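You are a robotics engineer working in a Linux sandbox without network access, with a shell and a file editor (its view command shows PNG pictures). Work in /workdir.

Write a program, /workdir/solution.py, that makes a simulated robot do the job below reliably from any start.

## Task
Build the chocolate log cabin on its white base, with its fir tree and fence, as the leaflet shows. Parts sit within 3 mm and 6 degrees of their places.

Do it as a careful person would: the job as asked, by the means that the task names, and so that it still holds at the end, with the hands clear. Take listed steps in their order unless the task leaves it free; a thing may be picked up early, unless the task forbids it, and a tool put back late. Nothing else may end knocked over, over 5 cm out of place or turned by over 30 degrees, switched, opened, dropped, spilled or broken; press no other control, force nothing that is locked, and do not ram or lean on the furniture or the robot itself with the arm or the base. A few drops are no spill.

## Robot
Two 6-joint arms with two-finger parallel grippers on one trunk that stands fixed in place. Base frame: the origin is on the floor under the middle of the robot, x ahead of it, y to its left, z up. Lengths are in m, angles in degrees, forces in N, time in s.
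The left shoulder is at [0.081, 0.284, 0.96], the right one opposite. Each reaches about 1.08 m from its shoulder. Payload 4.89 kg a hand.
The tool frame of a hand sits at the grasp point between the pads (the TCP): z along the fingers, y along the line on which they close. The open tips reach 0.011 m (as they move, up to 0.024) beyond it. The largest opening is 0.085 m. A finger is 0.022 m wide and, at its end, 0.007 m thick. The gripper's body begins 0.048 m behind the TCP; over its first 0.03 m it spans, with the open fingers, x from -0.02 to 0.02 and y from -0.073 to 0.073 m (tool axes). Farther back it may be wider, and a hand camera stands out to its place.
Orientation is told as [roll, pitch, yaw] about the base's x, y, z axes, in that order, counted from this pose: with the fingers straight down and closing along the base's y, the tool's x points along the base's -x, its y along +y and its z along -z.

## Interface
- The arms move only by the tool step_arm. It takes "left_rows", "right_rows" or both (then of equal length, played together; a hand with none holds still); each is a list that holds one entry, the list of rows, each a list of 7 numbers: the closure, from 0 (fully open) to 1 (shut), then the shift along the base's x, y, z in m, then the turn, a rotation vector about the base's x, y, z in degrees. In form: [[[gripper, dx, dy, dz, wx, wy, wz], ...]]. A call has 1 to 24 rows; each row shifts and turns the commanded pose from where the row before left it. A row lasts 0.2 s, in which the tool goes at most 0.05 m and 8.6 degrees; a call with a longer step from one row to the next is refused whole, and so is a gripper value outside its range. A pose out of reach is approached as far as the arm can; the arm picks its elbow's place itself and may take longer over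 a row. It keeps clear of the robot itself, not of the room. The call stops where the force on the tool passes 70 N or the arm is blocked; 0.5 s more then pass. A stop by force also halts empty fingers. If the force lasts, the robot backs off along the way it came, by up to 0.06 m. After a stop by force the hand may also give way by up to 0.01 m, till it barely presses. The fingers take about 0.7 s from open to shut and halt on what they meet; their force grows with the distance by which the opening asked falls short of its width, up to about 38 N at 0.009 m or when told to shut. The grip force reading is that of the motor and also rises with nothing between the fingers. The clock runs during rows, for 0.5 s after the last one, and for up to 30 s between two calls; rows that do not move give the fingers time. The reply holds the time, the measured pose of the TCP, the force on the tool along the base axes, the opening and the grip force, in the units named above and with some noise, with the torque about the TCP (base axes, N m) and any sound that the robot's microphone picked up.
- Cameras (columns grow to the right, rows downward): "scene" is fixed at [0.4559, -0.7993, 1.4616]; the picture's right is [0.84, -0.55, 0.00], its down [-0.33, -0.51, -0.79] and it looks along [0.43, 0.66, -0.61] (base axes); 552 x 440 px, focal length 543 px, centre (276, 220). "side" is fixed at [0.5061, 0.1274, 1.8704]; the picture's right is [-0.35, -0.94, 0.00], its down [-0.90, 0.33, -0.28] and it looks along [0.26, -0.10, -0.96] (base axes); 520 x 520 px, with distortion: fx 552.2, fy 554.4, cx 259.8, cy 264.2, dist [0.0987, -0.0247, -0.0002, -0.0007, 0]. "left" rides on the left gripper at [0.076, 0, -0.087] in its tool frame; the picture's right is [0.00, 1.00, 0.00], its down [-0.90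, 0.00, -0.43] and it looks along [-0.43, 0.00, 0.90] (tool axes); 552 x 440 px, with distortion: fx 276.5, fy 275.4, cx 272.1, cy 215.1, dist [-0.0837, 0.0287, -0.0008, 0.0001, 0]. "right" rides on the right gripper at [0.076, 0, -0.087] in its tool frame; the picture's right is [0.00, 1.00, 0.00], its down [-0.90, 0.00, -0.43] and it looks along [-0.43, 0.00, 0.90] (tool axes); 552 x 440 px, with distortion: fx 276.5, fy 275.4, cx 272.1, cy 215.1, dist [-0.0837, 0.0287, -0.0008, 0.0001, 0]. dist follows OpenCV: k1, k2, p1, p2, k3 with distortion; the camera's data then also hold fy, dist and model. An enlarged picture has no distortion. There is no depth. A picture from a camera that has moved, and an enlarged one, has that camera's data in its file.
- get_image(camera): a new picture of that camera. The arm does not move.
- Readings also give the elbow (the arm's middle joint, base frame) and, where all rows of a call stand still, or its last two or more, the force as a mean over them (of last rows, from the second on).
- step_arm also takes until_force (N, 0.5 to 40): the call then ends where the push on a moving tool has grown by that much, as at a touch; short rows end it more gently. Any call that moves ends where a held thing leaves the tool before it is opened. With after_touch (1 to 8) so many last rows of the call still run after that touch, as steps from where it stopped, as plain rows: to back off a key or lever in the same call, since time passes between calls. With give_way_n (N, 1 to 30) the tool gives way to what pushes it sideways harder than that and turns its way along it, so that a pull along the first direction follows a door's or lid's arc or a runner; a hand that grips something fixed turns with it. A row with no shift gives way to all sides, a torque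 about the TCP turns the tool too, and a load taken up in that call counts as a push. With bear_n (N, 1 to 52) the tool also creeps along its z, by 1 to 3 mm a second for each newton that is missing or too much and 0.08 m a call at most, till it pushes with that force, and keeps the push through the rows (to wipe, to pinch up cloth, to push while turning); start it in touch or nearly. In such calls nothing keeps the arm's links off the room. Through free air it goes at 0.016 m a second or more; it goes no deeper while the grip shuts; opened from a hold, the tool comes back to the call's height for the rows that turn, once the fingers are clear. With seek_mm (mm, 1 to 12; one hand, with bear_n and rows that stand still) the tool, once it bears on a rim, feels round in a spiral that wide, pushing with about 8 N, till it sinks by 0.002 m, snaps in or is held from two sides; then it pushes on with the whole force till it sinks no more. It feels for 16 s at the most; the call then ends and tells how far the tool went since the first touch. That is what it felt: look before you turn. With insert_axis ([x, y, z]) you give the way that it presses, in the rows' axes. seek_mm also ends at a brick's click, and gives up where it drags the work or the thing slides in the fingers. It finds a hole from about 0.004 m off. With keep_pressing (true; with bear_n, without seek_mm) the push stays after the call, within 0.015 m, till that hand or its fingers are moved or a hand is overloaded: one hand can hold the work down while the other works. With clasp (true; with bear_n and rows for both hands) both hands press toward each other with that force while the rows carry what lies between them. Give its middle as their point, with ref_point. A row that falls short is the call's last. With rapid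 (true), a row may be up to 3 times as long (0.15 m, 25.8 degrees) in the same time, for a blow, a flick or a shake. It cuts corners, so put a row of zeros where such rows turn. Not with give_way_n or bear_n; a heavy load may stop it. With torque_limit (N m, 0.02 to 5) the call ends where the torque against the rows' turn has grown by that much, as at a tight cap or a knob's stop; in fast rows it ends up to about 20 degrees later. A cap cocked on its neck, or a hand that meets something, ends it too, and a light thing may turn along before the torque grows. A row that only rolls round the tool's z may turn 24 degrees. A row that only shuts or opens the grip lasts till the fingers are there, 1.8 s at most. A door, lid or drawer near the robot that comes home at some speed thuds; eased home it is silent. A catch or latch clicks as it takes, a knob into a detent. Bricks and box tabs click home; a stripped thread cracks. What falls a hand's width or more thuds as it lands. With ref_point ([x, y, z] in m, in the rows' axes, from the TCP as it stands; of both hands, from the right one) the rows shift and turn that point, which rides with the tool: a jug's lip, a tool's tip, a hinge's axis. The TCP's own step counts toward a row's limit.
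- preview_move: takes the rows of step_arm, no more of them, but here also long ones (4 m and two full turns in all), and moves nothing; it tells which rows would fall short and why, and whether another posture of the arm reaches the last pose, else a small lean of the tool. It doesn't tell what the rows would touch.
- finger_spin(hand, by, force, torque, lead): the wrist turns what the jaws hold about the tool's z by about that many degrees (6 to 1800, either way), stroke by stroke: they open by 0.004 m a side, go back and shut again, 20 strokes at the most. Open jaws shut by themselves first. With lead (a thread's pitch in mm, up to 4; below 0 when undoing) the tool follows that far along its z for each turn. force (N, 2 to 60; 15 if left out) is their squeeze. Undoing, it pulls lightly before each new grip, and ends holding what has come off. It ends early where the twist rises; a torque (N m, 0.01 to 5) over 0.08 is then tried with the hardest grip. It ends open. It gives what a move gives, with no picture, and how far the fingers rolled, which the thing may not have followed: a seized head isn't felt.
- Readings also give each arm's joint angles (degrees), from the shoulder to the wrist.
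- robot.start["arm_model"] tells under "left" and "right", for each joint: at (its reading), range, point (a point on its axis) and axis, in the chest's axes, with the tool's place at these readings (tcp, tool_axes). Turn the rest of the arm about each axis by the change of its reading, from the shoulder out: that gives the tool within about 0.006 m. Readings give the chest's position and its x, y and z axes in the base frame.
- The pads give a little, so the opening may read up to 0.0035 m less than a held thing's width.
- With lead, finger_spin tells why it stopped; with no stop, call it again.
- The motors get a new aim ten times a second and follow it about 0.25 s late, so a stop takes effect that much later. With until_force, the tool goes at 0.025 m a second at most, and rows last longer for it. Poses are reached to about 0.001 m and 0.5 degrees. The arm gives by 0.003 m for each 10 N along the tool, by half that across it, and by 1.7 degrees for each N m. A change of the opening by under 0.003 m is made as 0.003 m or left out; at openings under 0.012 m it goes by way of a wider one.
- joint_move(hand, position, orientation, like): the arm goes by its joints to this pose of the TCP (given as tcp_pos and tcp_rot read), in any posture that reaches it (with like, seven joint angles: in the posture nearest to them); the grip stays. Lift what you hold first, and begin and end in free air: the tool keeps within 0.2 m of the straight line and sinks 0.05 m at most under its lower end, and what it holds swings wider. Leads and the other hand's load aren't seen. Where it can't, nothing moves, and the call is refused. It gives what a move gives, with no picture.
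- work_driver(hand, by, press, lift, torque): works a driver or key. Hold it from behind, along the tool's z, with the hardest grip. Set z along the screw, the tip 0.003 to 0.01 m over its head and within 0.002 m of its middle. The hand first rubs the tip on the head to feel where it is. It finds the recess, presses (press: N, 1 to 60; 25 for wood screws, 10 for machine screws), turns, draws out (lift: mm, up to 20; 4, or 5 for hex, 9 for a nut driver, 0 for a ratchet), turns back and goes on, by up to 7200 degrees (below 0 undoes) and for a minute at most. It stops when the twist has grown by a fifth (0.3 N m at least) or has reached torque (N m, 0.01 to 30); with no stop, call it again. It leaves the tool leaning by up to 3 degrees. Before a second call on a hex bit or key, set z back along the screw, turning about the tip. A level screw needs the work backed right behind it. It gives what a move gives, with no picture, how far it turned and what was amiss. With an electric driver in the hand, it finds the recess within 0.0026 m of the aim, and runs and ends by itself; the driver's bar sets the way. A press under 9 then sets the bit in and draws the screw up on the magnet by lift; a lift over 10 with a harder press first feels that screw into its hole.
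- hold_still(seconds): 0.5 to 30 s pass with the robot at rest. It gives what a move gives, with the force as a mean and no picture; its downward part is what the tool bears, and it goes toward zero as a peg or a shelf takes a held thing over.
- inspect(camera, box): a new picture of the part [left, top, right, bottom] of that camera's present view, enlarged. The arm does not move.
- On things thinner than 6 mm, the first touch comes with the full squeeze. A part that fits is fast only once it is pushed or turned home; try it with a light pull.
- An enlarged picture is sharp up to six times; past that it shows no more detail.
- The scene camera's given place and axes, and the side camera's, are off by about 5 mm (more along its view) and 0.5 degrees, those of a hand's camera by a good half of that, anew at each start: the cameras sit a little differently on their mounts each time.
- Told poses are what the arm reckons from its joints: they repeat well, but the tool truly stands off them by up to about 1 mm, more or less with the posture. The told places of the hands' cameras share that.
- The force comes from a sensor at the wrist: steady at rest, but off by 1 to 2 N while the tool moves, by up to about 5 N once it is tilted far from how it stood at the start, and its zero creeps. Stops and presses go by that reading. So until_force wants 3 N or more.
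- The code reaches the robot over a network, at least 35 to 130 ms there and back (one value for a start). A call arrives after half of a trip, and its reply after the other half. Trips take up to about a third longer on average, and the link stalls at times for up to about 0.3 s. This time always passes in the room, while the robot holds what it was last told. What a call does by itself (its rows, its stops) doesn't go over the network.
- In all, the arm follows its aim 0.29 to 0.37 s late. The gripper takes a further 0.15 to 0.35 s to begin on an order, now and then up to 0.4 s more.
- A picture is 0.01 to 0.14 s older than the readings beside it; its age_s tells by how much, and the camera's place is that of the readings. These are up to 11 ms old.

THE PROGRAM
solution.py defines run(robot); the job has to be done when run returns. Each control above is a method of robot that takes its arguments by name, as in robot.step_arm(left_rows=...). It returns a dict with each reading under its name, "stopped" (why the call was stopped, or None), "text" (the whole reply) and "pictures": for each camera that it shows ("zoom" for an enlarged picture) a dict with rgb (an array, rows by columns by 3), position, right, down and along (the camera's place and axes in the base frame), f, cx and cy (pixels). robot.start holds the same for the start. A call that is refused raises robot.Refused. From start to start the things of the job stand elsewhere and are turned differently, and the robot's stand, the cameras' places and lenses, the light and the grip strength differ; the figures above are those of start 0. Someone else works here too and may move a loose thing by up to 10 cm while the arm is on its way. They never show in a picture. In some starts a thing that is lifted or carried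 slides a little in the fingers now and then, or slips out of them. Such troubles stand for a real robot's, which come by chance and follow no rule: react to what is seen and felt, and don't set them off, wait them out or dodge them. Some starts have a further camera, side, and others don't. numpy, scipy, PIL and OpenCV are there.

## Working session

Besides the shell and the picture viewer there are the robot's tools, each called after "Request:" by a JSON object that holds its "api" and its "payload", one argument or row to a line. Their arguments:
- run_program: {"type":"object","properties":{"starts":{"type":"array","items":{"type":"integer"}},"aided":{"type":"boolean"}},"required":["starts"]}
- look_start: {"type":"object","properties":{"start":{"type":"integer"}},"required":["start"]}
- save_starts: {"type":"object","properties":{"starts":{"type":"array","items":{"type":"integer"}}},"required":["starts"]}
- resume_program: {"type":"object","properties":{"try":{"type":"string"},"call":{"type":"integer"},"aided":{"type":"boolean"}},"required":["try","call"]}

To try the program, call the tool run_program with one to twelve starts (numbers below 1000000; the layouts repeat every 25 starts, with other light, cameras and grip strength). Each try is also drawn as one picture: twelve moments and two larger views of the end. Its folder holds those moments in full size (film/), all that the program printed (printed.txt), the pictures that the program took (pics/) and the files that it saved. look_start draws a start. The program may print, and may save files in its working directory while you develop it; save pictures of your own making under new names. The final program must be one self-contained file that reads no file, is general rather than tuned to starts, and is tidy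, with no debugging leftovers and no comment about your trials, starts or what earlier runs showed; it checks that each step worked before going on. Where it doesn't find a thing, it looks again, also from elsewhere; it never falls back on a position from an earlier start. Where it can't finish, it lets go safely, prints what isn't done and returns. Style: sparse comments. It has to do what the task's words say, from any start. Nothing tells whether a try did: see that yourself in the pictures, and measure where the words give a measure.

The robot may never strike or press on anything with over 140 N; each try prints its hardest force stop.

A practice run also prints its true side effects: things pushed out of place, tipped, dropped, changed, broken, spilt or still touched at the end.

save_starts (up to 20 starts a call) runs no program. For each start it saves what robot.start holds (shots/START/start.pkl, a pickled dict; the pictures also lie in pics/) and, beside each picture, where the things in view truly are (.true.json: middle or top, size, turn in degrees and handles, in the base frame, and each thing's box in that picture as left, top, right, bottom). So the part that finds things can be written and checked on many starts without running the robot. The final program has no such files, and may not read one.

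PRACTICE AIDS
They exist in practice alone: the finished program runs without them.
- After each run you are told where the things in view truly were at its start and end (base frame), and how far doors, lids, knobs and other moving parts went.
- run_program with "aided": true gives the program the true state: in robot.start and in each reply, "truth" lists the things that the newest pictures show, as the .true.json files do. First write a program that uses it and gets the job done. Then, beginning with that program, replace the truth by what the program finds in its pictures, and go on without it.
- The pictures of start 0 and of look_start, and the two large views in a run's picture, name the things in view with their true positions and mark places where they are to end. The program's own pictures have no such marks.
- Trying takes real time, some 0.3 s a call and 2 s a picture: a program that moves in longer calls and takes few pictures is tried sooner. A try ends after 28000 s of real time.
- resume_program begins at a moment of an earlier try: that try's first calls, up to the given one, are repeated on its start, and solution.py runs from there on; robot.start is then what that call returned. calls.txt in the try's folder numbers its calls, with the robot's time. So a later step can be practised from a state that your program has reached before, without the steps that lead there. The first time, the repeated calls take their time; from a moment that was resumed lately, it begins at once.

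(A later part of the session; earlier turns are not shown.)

```bash
cd /workdir && cat src/e_scene.py src/f_plan.py
```

```text
# ---------------------------------------------------------------- what is on the table

WORK_AREA = (0.52, -0.85), (1.25, 0.8)
LYING = 6, 6, 0.7, 0.3, 0.3, 6


@dataclasses.dataclass(eq=False)
class Thing:
    kind: Shape
    pose: np.ndarray

    def __iter__(self):
        return iter((self.kind, self.pose))

    @property
    def middle(self):
        return apply(self.pose, self.kind.middle)

    def bounds(self, margin):
        return apply(self.pose, box(*zip(self.kind.low - margin, self.kind.high + margin)))

    def clearance(self, others, limit):
        """The distance to the nearest of the others, up to a limit; negative if one overlaps."""
        middle = self.middle
        for other in others:
            if limit >= 0 and np.linalg.norm(other.middle - middle) < self.kind.radius + other.kind.radius + limit:
                between = inv(other.pose) @ self.pose
                limit = other.kind.nearest(apply(between, self.kind.outline), limit)
                limit = self.kind.nearest(apply(inv(between), other.kind.outline), limit)
        return limit


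def dots(x, y, z):
    return np.array(box(x, y, [z]), float) * MM


def dotted_rim(x, y, z):
    return np.vstack([dots(np.linspace(-x, x, 12), (-y, y), z), dots((-x, x), np.linspace(-y, y, 8), z)])


def fixture_probes(shape):
    """Points of the base, the filled rack or the leaflet that look dark, and points that look light."""
    if shape is BASE:
        sills = dots((13, -77), (16, -28, -14, 2, 30, 46, 60), 32)
        return np.vstack([sills, dotted_rim(124, 84, 6)]), np.vstack([dotted_rim(106, 68, SLAB), dotted_rim(140, 100, 0)])
    if shape is RACK:
        return (np.vstack([apply(T, kind.dark_points[::3]) for kind, T in IN_RACK.items()]),
                np.vstack([surroundings(apply(T, kind.corners))[::2] for kind, T in IN_RACK.items()]))
    drawings = dots((35, 50, 123, 138), (-162, -180, -144, -81, 0, 81, 162), 2)
    paper = [dots((-40, -15, 10, 90), np.linspace(-200, 200, 10), 2), dots((45, 133), np.linspace(-283, 283, 8), 2)]
    return apply(turn("y", -60), drawings), apply(turn("y", -60), np.vstack(paper))


class Scene:
    def __init__(self):
        self.table = TABLE
        self.fixtures, self.loose, self.built = {}, [], []
        self.ground = np.zeros((0, 2))

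    @property
    def base(self):
        return self.fixtures[BASE]

    def things(self, *but):
        return [t for t in (*self.built[::-1], *self.loose, *self.fixtures.values()) if t not in but]

    def missing(self):
        kit = collections.Counter(kind for kind, _ in leaflet_steps())
        return kit - collections.Counter(t.kind for t in self.loose + self.built)

    def note_ground(self):
        """Whatever lies between things that stand on the table is table, too."""
        corners = np.vstack([self.ground] + [apply(T, kind.corners)[:, :2] for kind, T in self.things()])
        self.ground = corners[ConvexHull(corners).vertices]

    def inland(self, points):
        borders = ConvexHull(self.ground).equations
        return -(points[:, :2] @ borders[:, :2].T + borders[:, 2]).max(1)

    def find_fixture(self, shape, views, area=WORK_AREA):
        darkness, (dark, light) = Darkness(views, area, self.table), fixture_probes(shape)
        level = shift(z=self.table)
        anywhere = np.minimum(darkness.blobs(self.table + dark[0, 2]), 1)
        for T in darkness.matches(apply(level, dark), apply(level, light), anywhere, 3):
            fit = Fit(views, shape, T @ level, LYING, 8 * MM)
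            trace("fixture", fit.score, twist(fit.pose) / UNITS)
            if shape is LEAFLET or fit.score > 0.25:
                self.fixtures[shape] = Thing(shape, T @ level if shape is LEAFLET else fit.pose)

    def judge(self, views, kind, guess, slack=LYING, reach=6 * MM, but=None):
        """How well the views bear out a part near a guess (0 to 1), and the part as fitted."""
        others, middle = self.things(but), apply(guess, kind.middle)
        worth = [v.shows(apply(guess, kind.corners)).mean() ** 3 * v.scale(middle) for v in views]
        views = [views[k] for k in np.argsort(worth)[::-1][:3] if worth[k] > 0.3 * max(worth)]
        fit = Fit(views, kind, guess, slack, reach, others)
        if fit.count < 25:
            return 0.0, Thing(kind, guess)
        alone = [Fit([v], kind, fit.pose, (1, 1, 1, 0.3, 0.3, 0.5), 1.2 * MM, others) for v in views]
        sharp = np.average([f.score for f in alone], weights=[f.count + 1 for f in alone])
        dark = contrast(views, kind, fit.pose, [t for t in others if isinstance(t.kind, Kind)])
        self.dbg = sharp, dark
        return (sharp + dark) / 2, Thing(kind, fit.pose)

    def find_parts(self, views, area=WORK_AREA, toppled=False):
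        """Adds those of the missing parts that the views show."""
        if RACK in self.fixtures:
            self.accept([self.judge(views, kind, self.fixtures[RACK].pose @ T)
                         for kind, T in IN_RACK.items() if self.missing()[kind]])
        for least in 0.62, 0.55, 0.5:
            self.accept([self.judge(views, *guess) for guess in self.guesses(views, area, toppled)], least)

    def guesses(self, views, area, toppled):
        darkness = Darkness(views, area, self.table, self.things(self.base, self.fixtures.get(RACK)))
        for level in (0, SLAB * MM, RACK_TOP * MM) if toppled else [0]:
            blobs = darkness.blobs(self.table + level + 7 * MM)
            for kind in self.missing():
                for rest in kind.rests if toppled else kind.rests[:1]:
                    rest, tried = raised(rest, self.table + level), []
                    around = surroundings(apply(rest, kind.corners))
                    for T in darkness.matches(apply(rest, kind.dark_points), around, blobs, 7, 2):
                        room = Thing(kind, T @ rest).clearance(self.things(), 3 * MM)
                        if -4 * MM < room < (2 * MM if level else 1) and all(
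                                np.dot(kind.miss(T @ rest, other), (1 / MM, 1)) > 20 for other in tried):
                            tried.append(T @ rest)
                            yield kind, T @ rest

    def accept(self, found, least=0.5):
        for merit, thing in sorted(found, key=lambda entry: -entry[0]):
            if merit > least and self.missing()[thing.kind] and thing.clearance(self.loose, MM) > -2 * MM:
                self.loose.append(thing)
                trace("found", thing.kind.name, merit, thing.middle / MM, heading(thing.pose[:, 0]), thing.pose[2, :3])

    def room(self, arm, T, opening, limit, but=None, also=()):
        """The distance of the hand and its forearm from the table and the things on it, up to a limit."""
        hand, others = Thing(gripper_shape(round(opening))[0], T), [*also, *self.things(but), arm.keep_out]
        limit = hand.clearance(others, min(limit, apply(T, hand.kind.corners)[:, 2].min() - self.table + 3 * MM))
        if limit > 0:
            links = arm.joints(arm.posture(T))[1]
            limit = min(limit, links[:, 2].min() - self.table - LINK_RADIUS)
            for kind, pose in others:
                limit = kind.nearest(apply(inv(pose), links), limit + LINK_RADIUS) - LINK_RADIUS
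        return limit

    def route(self, arm, goal, margin=0.016):
        """A way to the goal that passes just high enough over everything."""
        def clear(T):
            if arm.load and Thing(arm.load.kind, T @ arm.load.pose).clearance(self.things(), margin) < 0.9 * margin:
                return False
            return self.room(arm, T, arm.opening, margin) > 0.9 * margin

        for level in min(arm.aim[2, 3], goal[2, 3]) + np.arange(0, 0.26, 0.02):
            up, down = (arm.column(T, max(level - T[2, 3], 0)) for T in (arm.aim, goal))
            across = arm.between(up[-1], down[-1])
            if all(map(clear, up[-1:] + across)):
                return up[1:] + up[1:][-1:] + across + down[1:][-1:] + down[-2::-1]
        return None

    def viewpoints(self, arm, point, distance, count):
        """Up to `count` unlike poses in which the hand's camera looks down on a point."""
        toward = shift(*point) @ turn("z", heading(point - arm.shoulder))
        poses = [arm.facing(toward @ turn("y", -tilt) @ turn("z", yaw), distance)
                 for tilt in (0, 15, 30, 45) for yaw in (0, -40, 40, -80, 80, -120, 120)]
        poses = [T for T in poses if arm.spare_reach(T) > 0.01 and T[2, 3] > self.table + 0.11
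                 and self.room(arm, T, FULL_OPENING, 0.03) > 0.025]
        chosen = poses[:1]
        while len(chosen) < min(count, len(poses)):
            chosen.append(max(poses, key=lambda T: min(np.dot(gap(T, C), (400, 1)) for C in chosen)))
        return sorted(chosen, key=lambda T: arm.posture(T)[5] * -np.sign(arm.posture(arm.aim)[5]))


# ---------------------------------------------------------------- grasps and moves

PAD_WIDTH, PAD_LENGTH = 22.0, 37.0
PICK_GAP, RELEASE_GAP, SQUEEZE = 12.0, 8.0, 4.5
LEAST_ROOM, GOOD_ROOM = 1.3 * MM, 4 * MM
DETOUR_COST, SKEWS = 11, (-55, -44, -33, -22, -11, 11, 22, 33, 44, 55)


class Grasps:
    """Every way to pinch a kind of part: the TCP's pose on it, the width, the spot pinched and a cost."""

    def __init__(self, kind):
        found = []
        ticks = np.arange(-round(kind.radius / MM) - 8, kind.radius / MM + 8)
        for axes, width in kind.grips:
            origin = shift(*kind.centre) @ axes
            sheet = dots(ticks, ticks, 0)[:, [0, 2, 1]]
            inside = [kind.distance(apply(origin @ at(y=side * y), sheet)) < 0.01 * MM
                      for y in (width / 2 - 0.3, width / 2 + 0.7) for side in (-1, 1)]
            face, bulge = sheet[inside[0] & inside[1]], sheet[inside[2] | inside[3]]
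            for pitch in range(0, 360, 9):
                tool = turn("y", pitch) @ DOWN
                tips, spots, costs = self.patches(face @ tool[:3, ::2] / MM, bulge @ tool[:3, ::2] / MM, kind.radius / MM / 15)
                spots = apply(origin @ tool, np.insert(spots, 1, 0, axis=1) * MM)
                costs = costs + (np.linalg.norm((spots - kind.centre)[:, :2], axis=1) / (12 * MM)) ** 2
                for spin in (0, 180):
                    poses = np.tile(origin @ tool @ turn("z", spin), (len(tips), 1, 1))
                    poses[:, :3, 3] = apply(origin @ tool, np.insert(tips - [0, tip_reach(width)], 1, 0, axis=1) * MM)
                    found.append((poses, np.full(len(tips), float(width)), spots, costs, np.full(len(tips), len(found))))
        self.poses, self.widths, self.spots, self.costs, self.ways = map(np.concatenate, zip(*found))

    @staticmethod
    def patches(face, bulge, step):
        """Places of the pad's tip on a face (mm, across and along the finger), the patches' middles and costs."""
        across, along = np.arange(-15, 16) * step, np.arange(face[:, 1].min(), face[:, 1].max() + 16, 1.25)

        def covered(points, margin, weights=1.0):
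            wide = abs(points[:, 0] - across[:, None]) < PAD_WIDTH / 2 + margin
            long = abs(along[:, None] - PAD_LENGTH / 2 - points[:, 1]) < PAD_LENGTH / 2 + margin
            return ((wide * weights) @ long.T).ravel()

        area = covered(face, 0) + 1e-9
        tips = np.array(list(itertools.product(across, along)))
        spots = np.column_stack([covered(face, 0, w) / area for w in face.T])
        spread = np.sqrt(np.maximum(covered(face, 0, (face ** 2).sum(1)) / area - (spots ** 2).sum(1), 1e-3))
        aside, depth = abs(tips - spots).T
        costs = 40 / spread + 300 / area + 12 / (1 + np.clip(np.minimum(PAD_WIDTH / 2 - aside, depth), 0, None))
        keep = (area > 25) & (depth < 16) & (covered(bulge, 2) == 0)
        return tips[keep], spots[keep], costs[keep]


grasps_of = functools.cache(Grasps)


@dataclasses.dataclass
class Move:
    """One carry: a part, the grasp on it and where it goes. `skew` is how far the shutting fingers turn it."""
    arm: Kinematics
    part: Thing
    grasp: int
    skew: float
    goal: np.ndarray
    cost: float
    final: bool = True


def pick_opening(width, skew):
    return min((width + 36 * abs(np.sin(skew * DEG))) / np.cos(skew * DEG) + PICK_GAP, FULL_OPENING)


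class Holds:
    """The grasps by which an arm can take a part from a pose, or leave it there."""

    def __init__(self, scene, arm, part, pose, taking, skew=0, among=None):
        self.scene, self.arm, self.part, self.pose, self.taking, self.skew = scene, arm, part, pose, taking, skew
        self.grasps = grasps_of(part.kind)
        which = np.flatnonzero(self.grasps.poses[:, :3, 2] @ pose[2, :3] < -0.55) if among is None else among
        self.costs = np.full(len(self.grasps.costs), np.inf)
        floor = apply(pose, part.kind.corners)[:, 2].min()
        self.costs[which] = strain(arm, self.tools(which), part.kind, self.grasps.widths[which], floor) + abs(skew) / 2
        self.crowding = functools.cache(self.crowding)

    def tools(self, which):
        tools, spots = self.pose @ self.grasps.poses[which], apply(self.pose, self.grasps.spots[which])
        tools[..., :3, 3] -= spots
        tools = turn("z", self.skew) @ tools
        tools[..., :3, 3] += spots
        return tools

    def crowding(self, k):
        """A cost for how near the hand comes to things on its way down and up; infinite if it is too near."""
        scene, arm, kind, T, width = self.scene, self.arm, self.part.kind, self.tools(k), self.grasps.widths[k]
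        opening = pick_opening(width, self.skew) if self.taking else width + RELEASE_GAP
        itself, others = Thing(kind, self.pose), scene.things(self.part)
        spot = apply(self.pose, self.grasps.spots[k])

        def distances():
            yield scene.room(arm, T, opening, GOOD_ROOM, self.part, [itself])
            yield scene.room(arm, T, width, GOOD_ROOM, self.part)
            for share in np.linspace(0, 1, abs(self.skew) // 8 + 1)[1:]:
                yield Thing(kind, swivel(self.pose, spot, share * self.skew)).clearance(others, GOOD_ROOM)
            for height in 0.012, 0.025, 0.045, 0.07, 0.1:
                above = arm.drawn_in(raised(T, height))
                yield scene.room(arm, above, opening, GOOD_ROOM, self.part, [itself])
                if gap(above, raised(T, height))[0] > MM / 2:
                    yield Thing(kind, above @ inv(self.grasps.poses[k])).clearance(others, GOOD_ROOM)

        room = GOOD_ROOM
        for distance in distances():
            room = min(room, distance)
            if room < LEAST_ROOM:
                return np.inf
        return 0.6 * ((GOOD_ROOM - room) / MM) ** 2

    def sifted(self, costs):
        """The grasps by rising cost, less those that plainly put a finger into something."""
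        order, middle = ranked(costs), apply(self.pose, self.part.kind.middle)
        near = [t for t in self.scene.things(self.part) if np.linalg.norm(t.middle - middle) < t.kind.radius + 0.08]
        for first in range(0, len(order), 500):
            which = order[first:first + 500]
            tools = self.tools(which)
            points = np.array([finger_points(width) for width in self.grasps.widths[which]])
            for kind, pose in near:
                local = inv(pose) @ tools
                local = points @ local[:, :3, :3].transpose(0, 2, 1) + local[:, None, :3, 3]
                hits = ((local > kind.low - MM) & (local < kind.high + MM)).all(2)
                hits[hits] = kind.distance(local[hits]) < MM
                which, tools, points = (column[~hits.any(1)] for column in (which, tools, points))
            yield from which

    def assorted(self):
        """The best grasp that has room for each way of turning the hand, and their costs."""
        costs, chosen = self.costs + self.grasps.costs, []
        for way in np.unique(self.grasps.ways[costs < np.inf]):
            tried = itertools.islice(self.sifted(np.where(self.grasps.ways == way, costs, np.inf)), 40)
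            chosen += itertools.islice((k for k in tried if self.crowding(k) < np.inf), 1)
        return [(costs[k] + self.crowding(k), k) for k in chosen]


@functools.cache
def finger_points(width):
    a, t = width / 2 + RELEASE_GAP / 2, tip_reach(width)
    half = (box((-11, -4, 4, 11), [width / 2], [t]) + box((-11, 11), [a + 7], (t, t - 12, t - 24))
            + box((-14, 0, 14), [a + 31], [t - 44]) + box((-14, 14), [a + 7], [t - 38]))
    return np.vstack([half, np.multiply(half, [1, -1, 1])]) * MM


def strain(arm, tools, kind, widths, floor):
    """A cost for poses of the TCP: infinite where the arm can't lift a part from there or a finger passes below it."""
    spare = np.minimum(arm.spare_reach(tools), arm.spare_reach(raised(tools, kind.entry + 8 * MM))) / MM
    sideways, rolled, down = np.moveaxis(tools[..., 2, :3], -1, 0)
    sag = PAD_WIDTH / 2 * abs(sideways) + ((widths + PICK_GAP) / 2 + 7) * abs(rolled) - tip_reach(widths) * down
    tilt = np.arccos(np.clip(-down, -1, 1)) / DEG
    cost = (tilt / 25) ** 2 + 40 * abs(rolled) + 12 / np.maximum(spare, 1)
    return np.where((spare > 3) & (tilt < 57) & (tools[..., 2, 3] - sag * MM > floor + LEAST_ROOM), cost, np.inf)


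def ranked(costs):
    finite = np.flatnonzero(costs < np.inf)
    return finite[np.argsort(costs[finite])]


def best_move(takes, leaves):
    """The cheapest carry from one of the first holds to one of the second, or None."""
    best, bound = None, np.inf
    pairs = [(t.grasps.costs + t.costs + l.costs, t, l) for t in takes for l in leaves if t.arm is l.arm]
    for costs, take, leave in sorted(pairs, key=lambda pair: pair[0].min()):
        for k in itertools.islice(leave.sifted(np.where(costs < bound, costs, np.inf)), 600):
            if costs[k] > bound - 0.3:
                break
            cost = costs[k] + leave.crowding(k)
            if cost < bound and cost + take.crowding(k) < bound:
                bound = cost + take.crowding(k)
                best = Move(take.arm, take.part, k, take.skew, leave.pose, bound)
    return best


def resting_poses(scene, kind, rests):
    """Poses in which a part could wait on a bare stretch of the table or in the rack, with costs."""
    spots = np.array(box(*(np.arange(*ends, 0.025) for ends in zip(*WORK_AREA)), [scene.table]))
    room = np.min([k.distance(apply(inv(T), spots + 5 * MM * UP)) for k, T in scene.things()], axis=0)
    keep = (room > 0.028) & (scene.inland(spots) > 0.02)
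    turns = [turn("z", yaw) @ rest for rest in rests for yaw in range(0, 360, 20)]
    poses = [shift(*spot) @ T for spot in spots[keep] for T in turns]
    costs = np.add.outer(0.25 / np.minimum(room[keep], 0.09), [lean(T) / 8 for T in turns]).ravel()
    if kind in IN_RACK and RACK in scene.fixtures:
        poses += [scene.fixtures[RACK].pose @ IN_RACK[kind] @ S for S in kind.symmetries]
        costs = np.r_[costs + 20, np.zeros(len(kind.symmetries))]
    return np.array(poses), costs


def best_detour(scene, firsts, seconds):
    """The carry by one of the first grasps to the resting place that best suits one of the second ones.

    Both are lists of (cost, holds, grasp).
    """
    part = firsts[0][1].part
    kind, grasps = part.kind, grasps_of(part.kind)
    poses, costs = resting_poses(scene, kind, kind.rests if lean(part.pose) > 10 else kind.rests[:1])
    legs = [np.array([cost + strain(holds.arm, poses @ grasps.poses[k], kind, grasps.widths[k], scene.table)
                      for cost, holds, k in options]) for options in (firsts, seconds)]
    costs = costs + legs[0].min(0) / 2 + legs[1].min(0)
    for n in ranked(costs)[:3000]:
        waiting = Thing(kind, poses[n])
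        upright_in_rack = kind in IN_RACK and n >= len(poses) - len(kind.symmetries)
        if not upright_in_rack and (scene.inland(waiting.bounds(0)).min() < 0
                                    or waiting.clearance(scene.things(part), 0.02) < 0.018):
            continue
        (_, take, k), (_, leave, j) = firsts[legs[0][:, n].argmin()], seconds[legs[1][:, n].argmin()]
        if (Holds(scene, take.arm, part, poses[n], False, among=[k]).crowding(k)
                + Holds(scene, leave.arm, part, poses[n], True, among=[j]).crowding(j) < np.inf):
            return Move(take.arm, part, k, take.skew, poses[n], costs[n], final=False)
    return None


def options(holds, count):
    return sorted(((cost, h, k) for h in holds for cost, k in h.assorted()), key=lambda option: option[0])[:count]


def plan(scene, arms, parts, place):
    """The next carry that brings one of the parts toward the place, or None."""
    kind = parts[0].kind
    leaves = [Holds(scene, arm, parts[0], place @ S, False) for arm in arms for S in kind.symmetries]
    takes = [Holds(scene, arm, part, part.pose, True) for arm in arms for part in parts]
    direct = best_move(takes, leaves)
    if direct and direct.cost < grasps_of(kind).costs.min() + DETOUR_COST:
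        return direct
    seconds = options(leaves, 30)
    if not seconds or direct and direct.cost < seconds[0][0] + DETOUR_COST:
        return direct
    if kind not in IN_RACK:
        takes += [Holds(scene, t.arm, t.part, t.pose, True, skew) for t in takes for skew in SKEWS]
    firsts = options(sorted(takes, key=lambda t: (t.costs + t.grasps.costs).min())[:6], 30)
    for part in dict.fromkeys(take.part for _, take, _ in firsts):
        detour = best_detour(scene, [first for first in firsts if first[1].part is part], seconds)
        if detour:
            return detour
    return direct
```

```bash
cd /workdir && cat src/g_build.py dev/hooks.py dev/util.py; cat t13.py t9.py t16.py; ls . runs
```

```text
# ---------------------------------------------------------------- the job

TILES = {"right": [(0.72, -0.58), (0.97, -0.58), (0.97, -0.3), (0.97, -0.03), (0.72, -0.03), (0.72, -0.3)],
         "left": [(0.72, 0.5), (0.99, 0.5), (0.99, 0.24), (0.72, 0.24)]}
HOVER = 0.06
IN_FINGERS = 3, 0.2, 3, 0.4, 4, 0.3


class GiveUp(Exception):
    pass


class Builder:
    def __init__(self, robot):
        self.arms = [Arm(robot, name) for name in HANDS]
        self.scene = Scene()

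    # moving about

    def travel(self, arm, goal):
        for other in self.arms:
            if other is not arm and gap(other.aim, other.home)[0] > 0.01:
                self.go(other, other.home)
        return self.go(arm, goal)

    def go(self, arm, goal):
        way = self.scene.route(arm, goal) or self.scene.route(arm, goal, 4 * MM)
        if not way:
            raise GiveUp("no free way for the %s arm" % arm.name)
        return arm.follow(way)

    # looking

    def sweep(self):
        views = []
        for arm in self.arms:
            arm.open_to(FULL_OPENING)
            for x, y in TILES[arm.name]:
                self.travel(arm, arm.facing(shift(x, y, TABLE) @ turn("y", -18 if x > 0.9 else 0), 0.42))
                views.append((arm, arm.picture(np.array(box(span(x, 0.38), span(y, 0.42), [TABLE])))))
        return views

    def look_around(self, arm, points, distance, count):
        views = []
        arm.open_to(FULL_OPENING)
        for T in self.scene.viewpoints(arm, points.mean(0), distance, count):
            self.travel(arm, T)
            views.append(arm.picture(points))
        return views

    def calibrate(self, arm):
        base = self.scene.base
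        base_views, finger_views = self.look_around(arm, base.bounds(0.015), 0.29, 7), []
        self.travel(arm, arm.facing(shift(0.8, arm.shoulder[1] * 1.3, TABLE), 0.36))
        for opening in 85, 42:
            arm.open_to(opening)
            view = arm.picture(Thing(pad_shape(opening), arm.pose).bounds(5 * MM))
            view.blockers = []
            finger_views.append((view, arm.pose, arm.opening))
        pose = arm.calibrate(base_views, base.pose, finger_views)
        if pose is not None:
            base.pose, self.scene.table = pose, pose[2, 3]
        return pose is not None

    def survey(self):
        scene, waiting = self.scene, self.arms[::-1]
        for _ in range(4):
            seen = self.sweep()
            views = [view for _, view in seen]
            for shape in BASE, LEAFLET:
                scene.find_fixture(shape, views)
            if BASE in scene.fixtures:
                waiting = [arm for arm in waiting if not self.calibrate(arm)]
            if not waiting:
                for arm, view in seen:
                    view.pose = view.told @ arm.mount
                scene.find_fixture(RACK, views)
                scene.find_parts(views)
                scene.note_ground()
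                return
        raise GiveUp("the base was not found")

    def refit_base(self, views, others):
        base = self.scene.base
        fit = Fit(views, BASE, base.pose, (1.5, 1.5, 0.4, 0.05, 0.05, 0.5), 3 * MM, others + self.scene.things(base))
        trace("  base", fit.score, fit.count, twist(inv(base.pose) @ fit.pose) / UNITS)
        if fit.score > 0.3:
            base.pose = shift(*fit.pose[:3, 3]) @ turn("z", heading(fit.pose[:, 0]))
        return fit.score > 0.3

    def refit(self, arm, part, reach):
        """Looks at a loose part from where the hand is; False, and the part forgotten, if it isn't there."""
        merit, seen = self.scene.judge([arm.picture(part.bounds(0.012))], part.kind, part.pose, reach=reach, but=part)
        trace("  refit", merit, twist(inv(part.pose) @ seen.pose) / UNITS)
        part.pose = seen.pose
        if merit < 0.42:
            self.scene.loose.remove(part)
        return merit >= 0.42

    def search(self):
        self.scene.find_parts([view for _, view in self.sweep()])

    # taking and leaving

    def take(self, move):
        arm, part = move.arm, move.part
        grasps = grasps_of(part.kind)
        grasp, width = grasps.poses[move.grasp], grasps.widths[move.grasp]

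        def tool():
            return swivel(part.pose @ grasp, apply(part.pose, grasps.spots[move.grasp]), move.skew)

        self.travel(arm, arm.column(tool(), HOVER)[-1])
        arm.open_to(pick_opening(width, move.skew))
        if not self.refit(arm, part, 6 * MM):
            return False
        column = arm.column(tool(), HOVER)
        arm.follow(column[::-1], pace=0.02, until_force=5)
        trace("  down", twist(inv(tool()) @ arm.pose) / UNITS, arm.force)
        if gap(arm.pose, tool())[0] < 3 * MM:
            arm.settle(tool())
            if self.refit(arm, part, 3 * MM):
                arm.open_to(width - SQUEEZE)
                off = twist(inv(grasp) @ inv(part.pose) @ arm.pose) * [1, 0, 1, 0, 1, 0] * (move.skew == 0)
                trace("  shut", arm.opening - width, arm.grip_force, arm.force, off / UNITS)
                arm.load = Thing(part.kind, inv(grasp @ motion(off)))
                self.scene.loose.remove(part)
        arm.follow(column[1:], pace=0.012)
        return arm.load is not None

    def check_load(self, arm, views):
        held = Thing(arm.load.kind, arm.pose @ arm.load.pose)
        fit = Fit(views, *held, IN_FINGERS, 3 * MM, about=arm.pose @ at(z=15))
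        trace("  load", fit.score, fit.count, twist(inv(arm.pose @ at(z=15)) @ fit.pose @ inv(arm.load.pose) @ at(z=15)) / UNITS, arm.opening, arm.grip_force)
        arm.load.pose = inv(arm.pose) @ fit.pose

    def leave(self, move, place):
        arm, scene, kind = move.arm, self.scene, move.part.kind
        width = grasps_of(kind).widths[move.grasp]

        def held():
            return Thing(kind, arm.pose @ arm.load.pose)

        def tool():
            return (scene.base.pose @ place if move.final else move.goal) @ inv(arm.load.pose)

        self.check_load(arm, [arm.picture(held().bounds(8 * MM))])
        self.travel(arm, arm.column(tool(), kind.entry + 0.02)[-1])
        views = [arm.picture(held().bounds(8 * MM)), arm.picture(scene.base.bounds(5 * MM))]
        self.check_load(arm, views[:1])
        if move.final:
            self.refit_base(views, [held()])
        arm.settle(raised(tool(), kind.entry + 2 * MM))
        trace("  above", twist(inv(tool() @ arm.load.pose) @ held().pose) / UNITS, arm.force)
        free = arm.force
        arm.follow([raised(tool(), -3 * MM)], pace=0.003, until_force=4)
        trace("  touch", twist(inv(tool() @ arm.load.pose) @ held().pose) / UNITS, arm.force - free)
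        arm.follow([raised(arm.aim, np.clip(arm.force[2] - free[2], 0, 8) * 0.2 * MM)])
        part = held()
        trace("  eased", twist(inv(tool() @ arm.load.pose) @ held().pose) / UNITS, arm.force - free)
        arm.open_to(width + RELEASE_GAP)
        arm.load = None
        arm.follow(arm.column(arm.aim, HOVER)[1:], pace=0.015)
        if not move.final:
            scene.loose.append(Thing(kind, move.goal))
            return
        views = [arm.picture(part.bounds(8 * MM)), arm.picture(scene.base.bounds(5 * MM))]
        self.refit_base(views, [part])
        fit = Fit(views, kind, scene.base.pose @ place, (2, 2, 1.5, 2, 2, 2), 3 * MM, scene.things())
        trace("  seated", fit.score, fit.count, twist(inv(scene.base.pose @ place) @ fit.pose) / UNITS)
        scene.built.append(Thing(kind, scene.base.pose @ place))

    def build(self):
        scene, steps = self.scene, leaflet_steps()
        self.survey()
        for _ in range(30):
            if len(scene.built) == len(steps):
                break
            kind, place = steps[len(scene.built)]
            parts = [part for part in scene.loose if part.kind is kind]
            if not parts:
                self.search()
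                continue
            move = plan(scene, self.arms, parts, scene.base.pose @ place)
            if move is None:
                raise GiveUp("no way to bring the %s to its place" % kind.name)
            trace("MOVE", len(scene.built), kind.name, move.arm.name, move.cost, move.skew, move.final, move.part.middle / MM, lean(move.goal @ grasps_of(kind).poses[move.grasp]), grasps_of(kind).spots[move.grasp] / MM)
            place = inv(scene.base.pose) @ move.goal
            if self.take(move):
                self.leave(move, place)
        for arm in self.arms:
            self.go(arm, arm.home)


def run(robot):
    builder = Builder(robot)
    try:
        builder.build()
    except GiveUp as reason:
        print("Not finished:", reason)


import pickle, time, traceback
np.set_printoptions(precision=2,suppress=True,linewidth=200)
_LOG=[]; _PICS=[]; _ST={'n':0,'clock':0,'b':None}
def trace(*a):
    _LOG.append(f"[{_ST['n']} {_ST['clock']:.0f}s p{len(_PICS)-1}] "+' '.join(str(np.round(x,2)) if isinstance(x,(float,np.floating,np.ndarray)) else str(x) for x in a))
class _Spy:
    def __init__(s,r): s.r=r; s.start=r.start; s.Refused=r.Refused
    def __getattr__(s,name):
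        def call(**k):
            _ST['n']+=1; rep=getattr(s.r,name)(**k); _ST['clock']=rep.get('clock',_ST['clock'])
            if rep.get('stopped') and not 'until_force' in k: trace('STOPPED',rep['stopped'])
            for line in rep['text'].split('\n'):
                if 'sound' in line or 'thud' in line or 'short' in line: trace('TEXT',line[:200])
            if name=='inspect': _ST['pic']=rep['pictures']['zoom']; _ST['truth']=rep.get('truth')
            return rep
        return call
_picture=Arm.picture
def _name(k): return getattr(k,'name',None) or {BASE:'base',RACK:'rack',LEAFLET:'leaflet'}[k]
def _pic(self,points):
    v=_picture(self,points); S=_ST['b'].scene
    _PICS.append(dict(_ST['pic'],rgb=cv2.imencode('.jpg',v.rgb,[1,97,cv2.IMWRITE_JPEG_SAMPLING_FACTOR,0x111111])[1],n=_ST['n'],cam=self.name,tool=self.pose,opening=self.opening,mount=self.mount,truth=_ST['truth'],table=S.table,
        load=self.load and (self.load.kind.name,self.load.pose),things=[(_name(t.kind),t.pose,t in S.built) for t in S.things()]))
    return v
Arm.picture=_pic
_init=Builder.__init__
def _i(self,robot): _ST['b']=self; _init(self,robot)
Builder.__init__=_i
_run=run
def run(robot):
    t=time.time()
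    try: _run(_Spy(robot))
    except Exception: trace(traceback.format_exc()); print(traceback.format_exc()[-600:])
    trace('END real',round(time.time()-t),'cpu',round(time.process_time()))
    open('trace.txt','w').write('\n'.join(_LOG)+'\n'); pickle.dump(_PICS,open('pics.pkl','wb'))
import pickle,sys,glob
sys.path.insert(0,'/workdir')
for _f in sorted(glob.glob('/workdir/src/*.py')): exec(compile(open(_f).read(),_f,'exec'))
from mont import mont
exec(open("/workdir/dev/trace.py").read())
np.set_printoptions(precision=2,suppress=True,linewidth=200)
def overlay(view,things,k=1,others=()):
    im=cv2.resize(view.rgb[...,::-1].copy(),None,fx=k,fy=k,interpolation=cv2.INTER_CUBIC)
    for shape,T in things:
        e=Edges(view,shape,T,1e-3,others)
        if not e.count: continue
        t=e.match(T,.25e-3)[1]
        for p,w in zip(e.pixels,t):
            cv2.circle(im,tuple((((p+.5)*k-.5)*8).round().astype(int)),8,(0,255,0) if w>.25 else (255,0,255),-1,cv2.LINE_AA,3)
    return im
def ortho(view,T,xr,yr,res=8,grid=5,gain=1):
    "plane z=0 of T; x right, y up; mm"
    xs=np.arange(xr[0],xr[1],1/res); ys=np.arange(yr[1],yr[0],-1/res)
    X,Y=np.meshgrid(xs,ys); P=apply(T,np.stack([X,Y,0*X],-1)*MM); uv=view.project(P).astype(np.float32)
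    im=cv2.remap(view.rgb[...,::-1].copy(),uv[...,0],uv[...,1],cv2.INTER_CUBIC)
    im=(255*(im/255.)**(1/gain)).astype(np.uint8)
    if grid:
        for x in range(int(np.ceil(xr[0]/grid))*grid,int(xr[1]),grid):
            for y in range(int(np.ceil(yr[0]/grid))*grid,int(yr[1]),grid):
                cv2.drawMarker(im,(round((x-xr[0])*res),round((yr[1]-y)*res)),(255,255,0),cv2.MARKER_CROSS,7 if x%(2*grid)==0 and y%(2*grid)==0 else 2)
            if x%(2*grid)==0: cv2.putText(im,str(x),(round((x-xr[0])*res)-10,12),0,.4,(255,0,0))
        for y in range(int(np.ceil(yr[0]/grid/2))*grid*2,int(yr[1]),2*grid): cv2.putText(im,str(y),(0,round((yr[1]-y)*res)+4),0,.4,(255,0,0))
    return im
from scipy.spatial import cKDTree
def parfit(build,par,views,poses,fixed=(),reaches=(3,3,2,2,1.2,1.2,.8,.6,.6,.6),slack=(20,20,20,20,20,20),psig=2.,shared=False,verbose=True):
    par=dict(par); names=[k for k in par if k not in fixed]; poses=list(poses); g0=list(poses); p0=dict(par)
    prior=np.diag(1/(np.array(slack)*np.repeat([MM,DEG],3))**2)
    for reach in reaches:
        S=build(**par); D=[]
        for k in names:
            S2=build(**{**par,k:par[k]+.01}); d,i=cKDTree(S2.points).query(S.points)
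            D.append(np.where(d[:,None]<5e-5,(S2.points[i]-S.points)/.01,0))
        D=np.array(D); tree=cKDTree(S.points); n=len(names); N=n+6*(1 if shared else len(views))
        H=np.zeros((N,N)); b=np.zeros(N); H[:n,:n]=np.eye(n)/psig**2; b[:n]=[-(par[k]-p0[k])/psig**2 for k in names]; sc=[]
        for vi,(v,T) in enumerate(zip(views,poses)):
            o=n+(0 if shared else 6*vi)
            if not shared or vi==0: H[o:o+6,o:o+6]+=prior; b[o:o+6]-=prior@twist(inv(g0[vi])@T)
            e=Edges(v,S,T,reach*MM)
            if not e.count: continue
            miss,tr,sg=e.match(T,reach*MM*.4); Jp=e.jacobian(T); idx=tree.query(e.points)[1]
            J=np.zeros((e.count,N)); J[:,o:o+6]=Jp; J[:,:n]=(D[:,idx]*Jp[None,:,:3]).sum(2).T
            W=J.T*(tr/sg**2); H+=W@J; b+=W@miss; sc.append(tr.mean())
        x=np.linalg.solve(H,b)
        for i,k in enumerate(names): par[k]+=x[i]
        for vi in range(len(views)):
            o=n+(0 if shared else 6*vi); poses[vi]=poses[vi]@motion(x[o:o+6])
    sd=np.sqrt(np.diag(np.linalg.inv(H)))
    if verbose: print(', '.join(f'{k}={par[k]:.2f}({sd[i]:.2f})' for i,k in enumerate(names)),'score',np.round(sc,2))
    return par,poses
def octagon(w=18,f=7.46,h=None,cut=None):
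    h=h or w
    return mirrored([(f/2,h/2),(w/2,h/2-(w-f)/2),(w/2,-h/2+(w-f)/2),(f/2,-h/2)])
def logsolids(L,c,nw,nd,w=18,f=7.46,ch=0):
    a=w/2; k=f/2; z=a-nd
    y=a-(z-k) if z>k else a
    core=mirrored([(y,z),(a,min(k,z)),(a,-min(k,z)),(y,-z)])
    o=octagon(w,f)
    return [bar(core,span(0,L)),bar(o,(-L/2,-c-nw/2)),bar(o,(-c+nw/2,c-nw/2)),bar(o,(c+nw/2,L/2))]
def placed(solids,T):
    return [apply(T,np.array(s)*MM)/MM for s in solids]
SIX=np.repeat([MM,DEG],3)
def base0():
    s=[box(span(0,260),span(0,180),(0,8)),box(span(0,232),span(0,152),(1,24))]
    for x in (-77,13): s+=placed(logsolids(102.4,32,20.8,5),shift(x*MM,16*MM,30*MM)@turn('z',90))
    return Shape(s,rim(span(-32,31.6),span(-31,9.6),24)+rim(span(76,31.6),span(34,9.6),24)+rim(span(42,11.6),span(-52,9.6),24)+rim(span(90,11.6),span(-52,9.6),24))
def handeye(views,fits,B,verbose=True):
    obs=[]
    for v,f in zip(views,fits):
        C=np.linalg.inv(f.info)+np.diag((np.array([.3,.3,.3,.05,.05,.05])*SIX)**2)
        obs.append((v.told,inv(v.pose)@f.pose,np.linalg.cholesky(np.linalg.inv(C)).T))
    def res(x,raw=False):
        X=motion(x[:6]*SIX); Bx=B@motion(x[6:]*SIX)
        if raw: return np.array([twist(inv(Bx)@t@X@o)/SIX for t,o,W in obs])
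        return np.concatenate([W@twist(inv(Bx)@t@X@o) for t,o,W in obs]+[x[:6]/[3,3,3,.4,.4,.4],x[6:]/[30,30,1,.05,.05,10]])
    r=least_squares(res,np.zeros(12)); x=r.x
    if verbose: print('mount',x[:6],'base',x[6:],'sd',np.sqrt(np.diag(np.linalg.inv(r.jac.T@r.jac)))); print(res(x,True))
    return motion(x[:6]*SIX),B@motion(x[6:]*SIX)
def toolof(p,h):
    q,R=p['left' if h=='left' else 'right_pose']; return frame(R,q)
def other(h): return 'left' if h=='right' else 'right'
KINDS={k.name:k for k,_ in leaflet_steps()}; KINDS.update(base=BASE,rack=RACK,leaflet=LEAFLET)
def loadrun(d):
    out=[]
    for p in pickle.load(open(glob.glob(f'/workdir/runs/{d}/pics.pkl')[0],'rb')):
        p['rgb']=cv2.imdecode(p['rgb'],1); v=View(p,p['mount'],[(gripper_shape(round(p['opening']))[1],p['tool'])]); v.p=p; out.append(v)
    return out
def scene_at(v):
    S=Scene(); S.table=v.p['table']
    for n,T,b in v.p['things']:
        if n not in KINDS: continue
        t=Thing(KINDS[n],T)
        if isinstance(t.kind,Kind): (S.built if b else S.loose).append(t)
        else: S.fixtures[t.kind]=t
    return S
def bgr(v): return v.rgb[...,::-1].copy()
from t9 import *
import time
ARMS=[Kinematics([.06,.42,.96],-1),Kinematics([.06,-.42,.96],1)]
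for a,n in zip(ARMS,'LR'): a.name=n; a.load=None
def scene_of(s):
    S=Scene()
    for k,T in true_parts(s):
        if k=='base': S.fixtures[BASE]=Thing(BASE,T)
        elif k=='door':
            R=raised(T,-.006); S.fixtures[RACK]=Thing(RACK,R); S.loose+=[Thing(kk,R@P) for kk,P in IN_RACK.items()]
        else: S.loose.append(Thing({kk.name:kk for kk,_ in leaflet_steps()}[k],T))
    return S
def desc(m):
    g=grasps_of(m.part.kind); G=g.poses[m.grasp]
    return f"{m.arm.name}{m.cost:.0f}/t{lean(m.goal@G):.0f}/x{g.spots[m.grasp][0]*1000:.0f}"+(f"/s{m.skew}" if m.skew else '')
if __name__=='__main__':
  for s in map(int,sys.argv[1:]):
    S=scene_of(s); S.note_ground(); t=time.time(); out=[]
    for kind,P in leaflet_steps():
        parts=[p for p in S.loose if p.kind is kind]
        for _ in range(4):
            m=plan(S,ARMS,parts,S.base.pose@P)
            if m and not m.final: out.append(f'[{kind.name[:5]} {desc(m)} ->{m.goal[0,3]:.2f},{m.goal[1,3]:.2f}]'); m.part.pose=m.goal; continue
            break
        if not m or m.cost>14 or _: out.append(kind.name[:5]+':'+(desc(m) if m else 'FAIL'))
        S.loose.remove(m.part if m else parts[0]); S.built.append(Thing(kind,S.base.pose@P))
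    print(s,*out,round(time.time()-t),'s',flush=True)
from dev.util import *
def load(s):
    L=pickle.load(open(f'runs/007_start{s}/log.pkl','rb'))
    return [View(p,blockers=[(gripper_shape(85)[1],p['tool'])]) for p in L]
def mosaic(V,res=.003):
    X,Y=np.meshgrid(np.arange(1.35,.5,-res),np.arange(.85,-.9,-res),indexing='ij')
    P=np.stack([X,Y,0*X+.74],-1); out=np.zeros(X.shape+(3,),np.uint8); best=np.full(X.shape,9.)
    for v in V:
        uv=v.project(P).astype(np.float32)
        m=cv2.dilate(v.silhouette(*v.blockers[0]),np.ones((21,21)))
        ok=cv2.remap(1-m,uv[...,0],uv[...,1],cv2.INTER_NEAREST)>0
        d=np.linalg.norm(P[...,:2]-v.eye[:2],axis=-1); ok&=d<best
        out[ok]=cv2.remap(v.rgb[...,::-1].copy(),uv[...,0],uv[...,1],cv2.INTER_LINEAR)[ok]; best[ok]=d[ok]
    return out
if __name__=='__main__':
    mont([mosaic(load(s)) for s in (0,1,2,3,4,5,8,9,11,18,20,23)],'tmp/mos.png',3,1)
from tab import truth
NAMES={'long chocolate log':('long log',8.9),'short chocolate log':('short log',8.9),'chocolate gable':('gable',8.9),'chocolate roof':('roof',0),'chocolate chimney':('chimney',13),'chocolate door piece':('door',6),'showpiece base':('base',0)}
def true_parts(s):
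    out=[]
    for t in truth(s):
        k,z=NAMES[t['name']]; out.append((k,shift(*t['centre'][:2],TABLE+z*MM)@turn('z',t['yaw'])))
    return out
from t9 import *
import time,dev.util as U
U.trace=lambda *a:0
for d in sys.argv[1:]:
    V=loadrun(d); M={v.p['cam']:v.p['mount'] for v in V}
    i=next(i for i,v in enumerate(V) if len(v.p['things'])>3)
    S=scene_at(V[i]); S.loose=[]; W=[v for v in V[:i] if not v.p['things']][-10:]
    for v in W: v.pose=v.told@M[v.p['cam']]
    J=[]; j=S.judge
    def judge(*a,**k):
        r=j(*a,**k); J.append((*r,S.dbg)); return r
    S.judge=judge
    t=time.time(); S.find_parts(W); print(d,round(time.time()-t,1),len(J),{k.name:n for k,n in S.missing().items()})
    for p in S.loose:
        me=[x for x in J if x[1] is p][0]; riv=sorted([x for x in J if x[1] is not p and x[1].clearance([p],MM)<-2*MM and (x[1].kind is not p.kind or p.kind.miss(x[1].pose,p.pose)[1]>5)],key=lambda x:-x[0])[:2]
        print('  ',p.kind.name,np.round(me[2],2),[(x[1].kind.name,np.round(x[2],2)) for x in riv])
    print('   free',sorted([(round(x[0],2),x[1].kind.name) for x in J if x[1].clearance(S.loose,MM)>-2*MM])[-3:])
.:
build.sh
dev
mont.py
pics
runs
shots
solution.py
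src
start0
t1.py
t10.py
t11.py
t12.py
t13.py
t14.py
t15.py
t16.py
t2.py
t3.py
t4.py
t5.py
t6.py
t7.py
t8.py
t9.py
tab.py
tmp

runs:
003_start0
004_start7
005_start7
006_start7
007_start0
007_start1
007_start11
007_start18
007_start2
007_start20
007_start23
007_start3
007_start4
007_start5
007_start8
007_start9
008_start4
```

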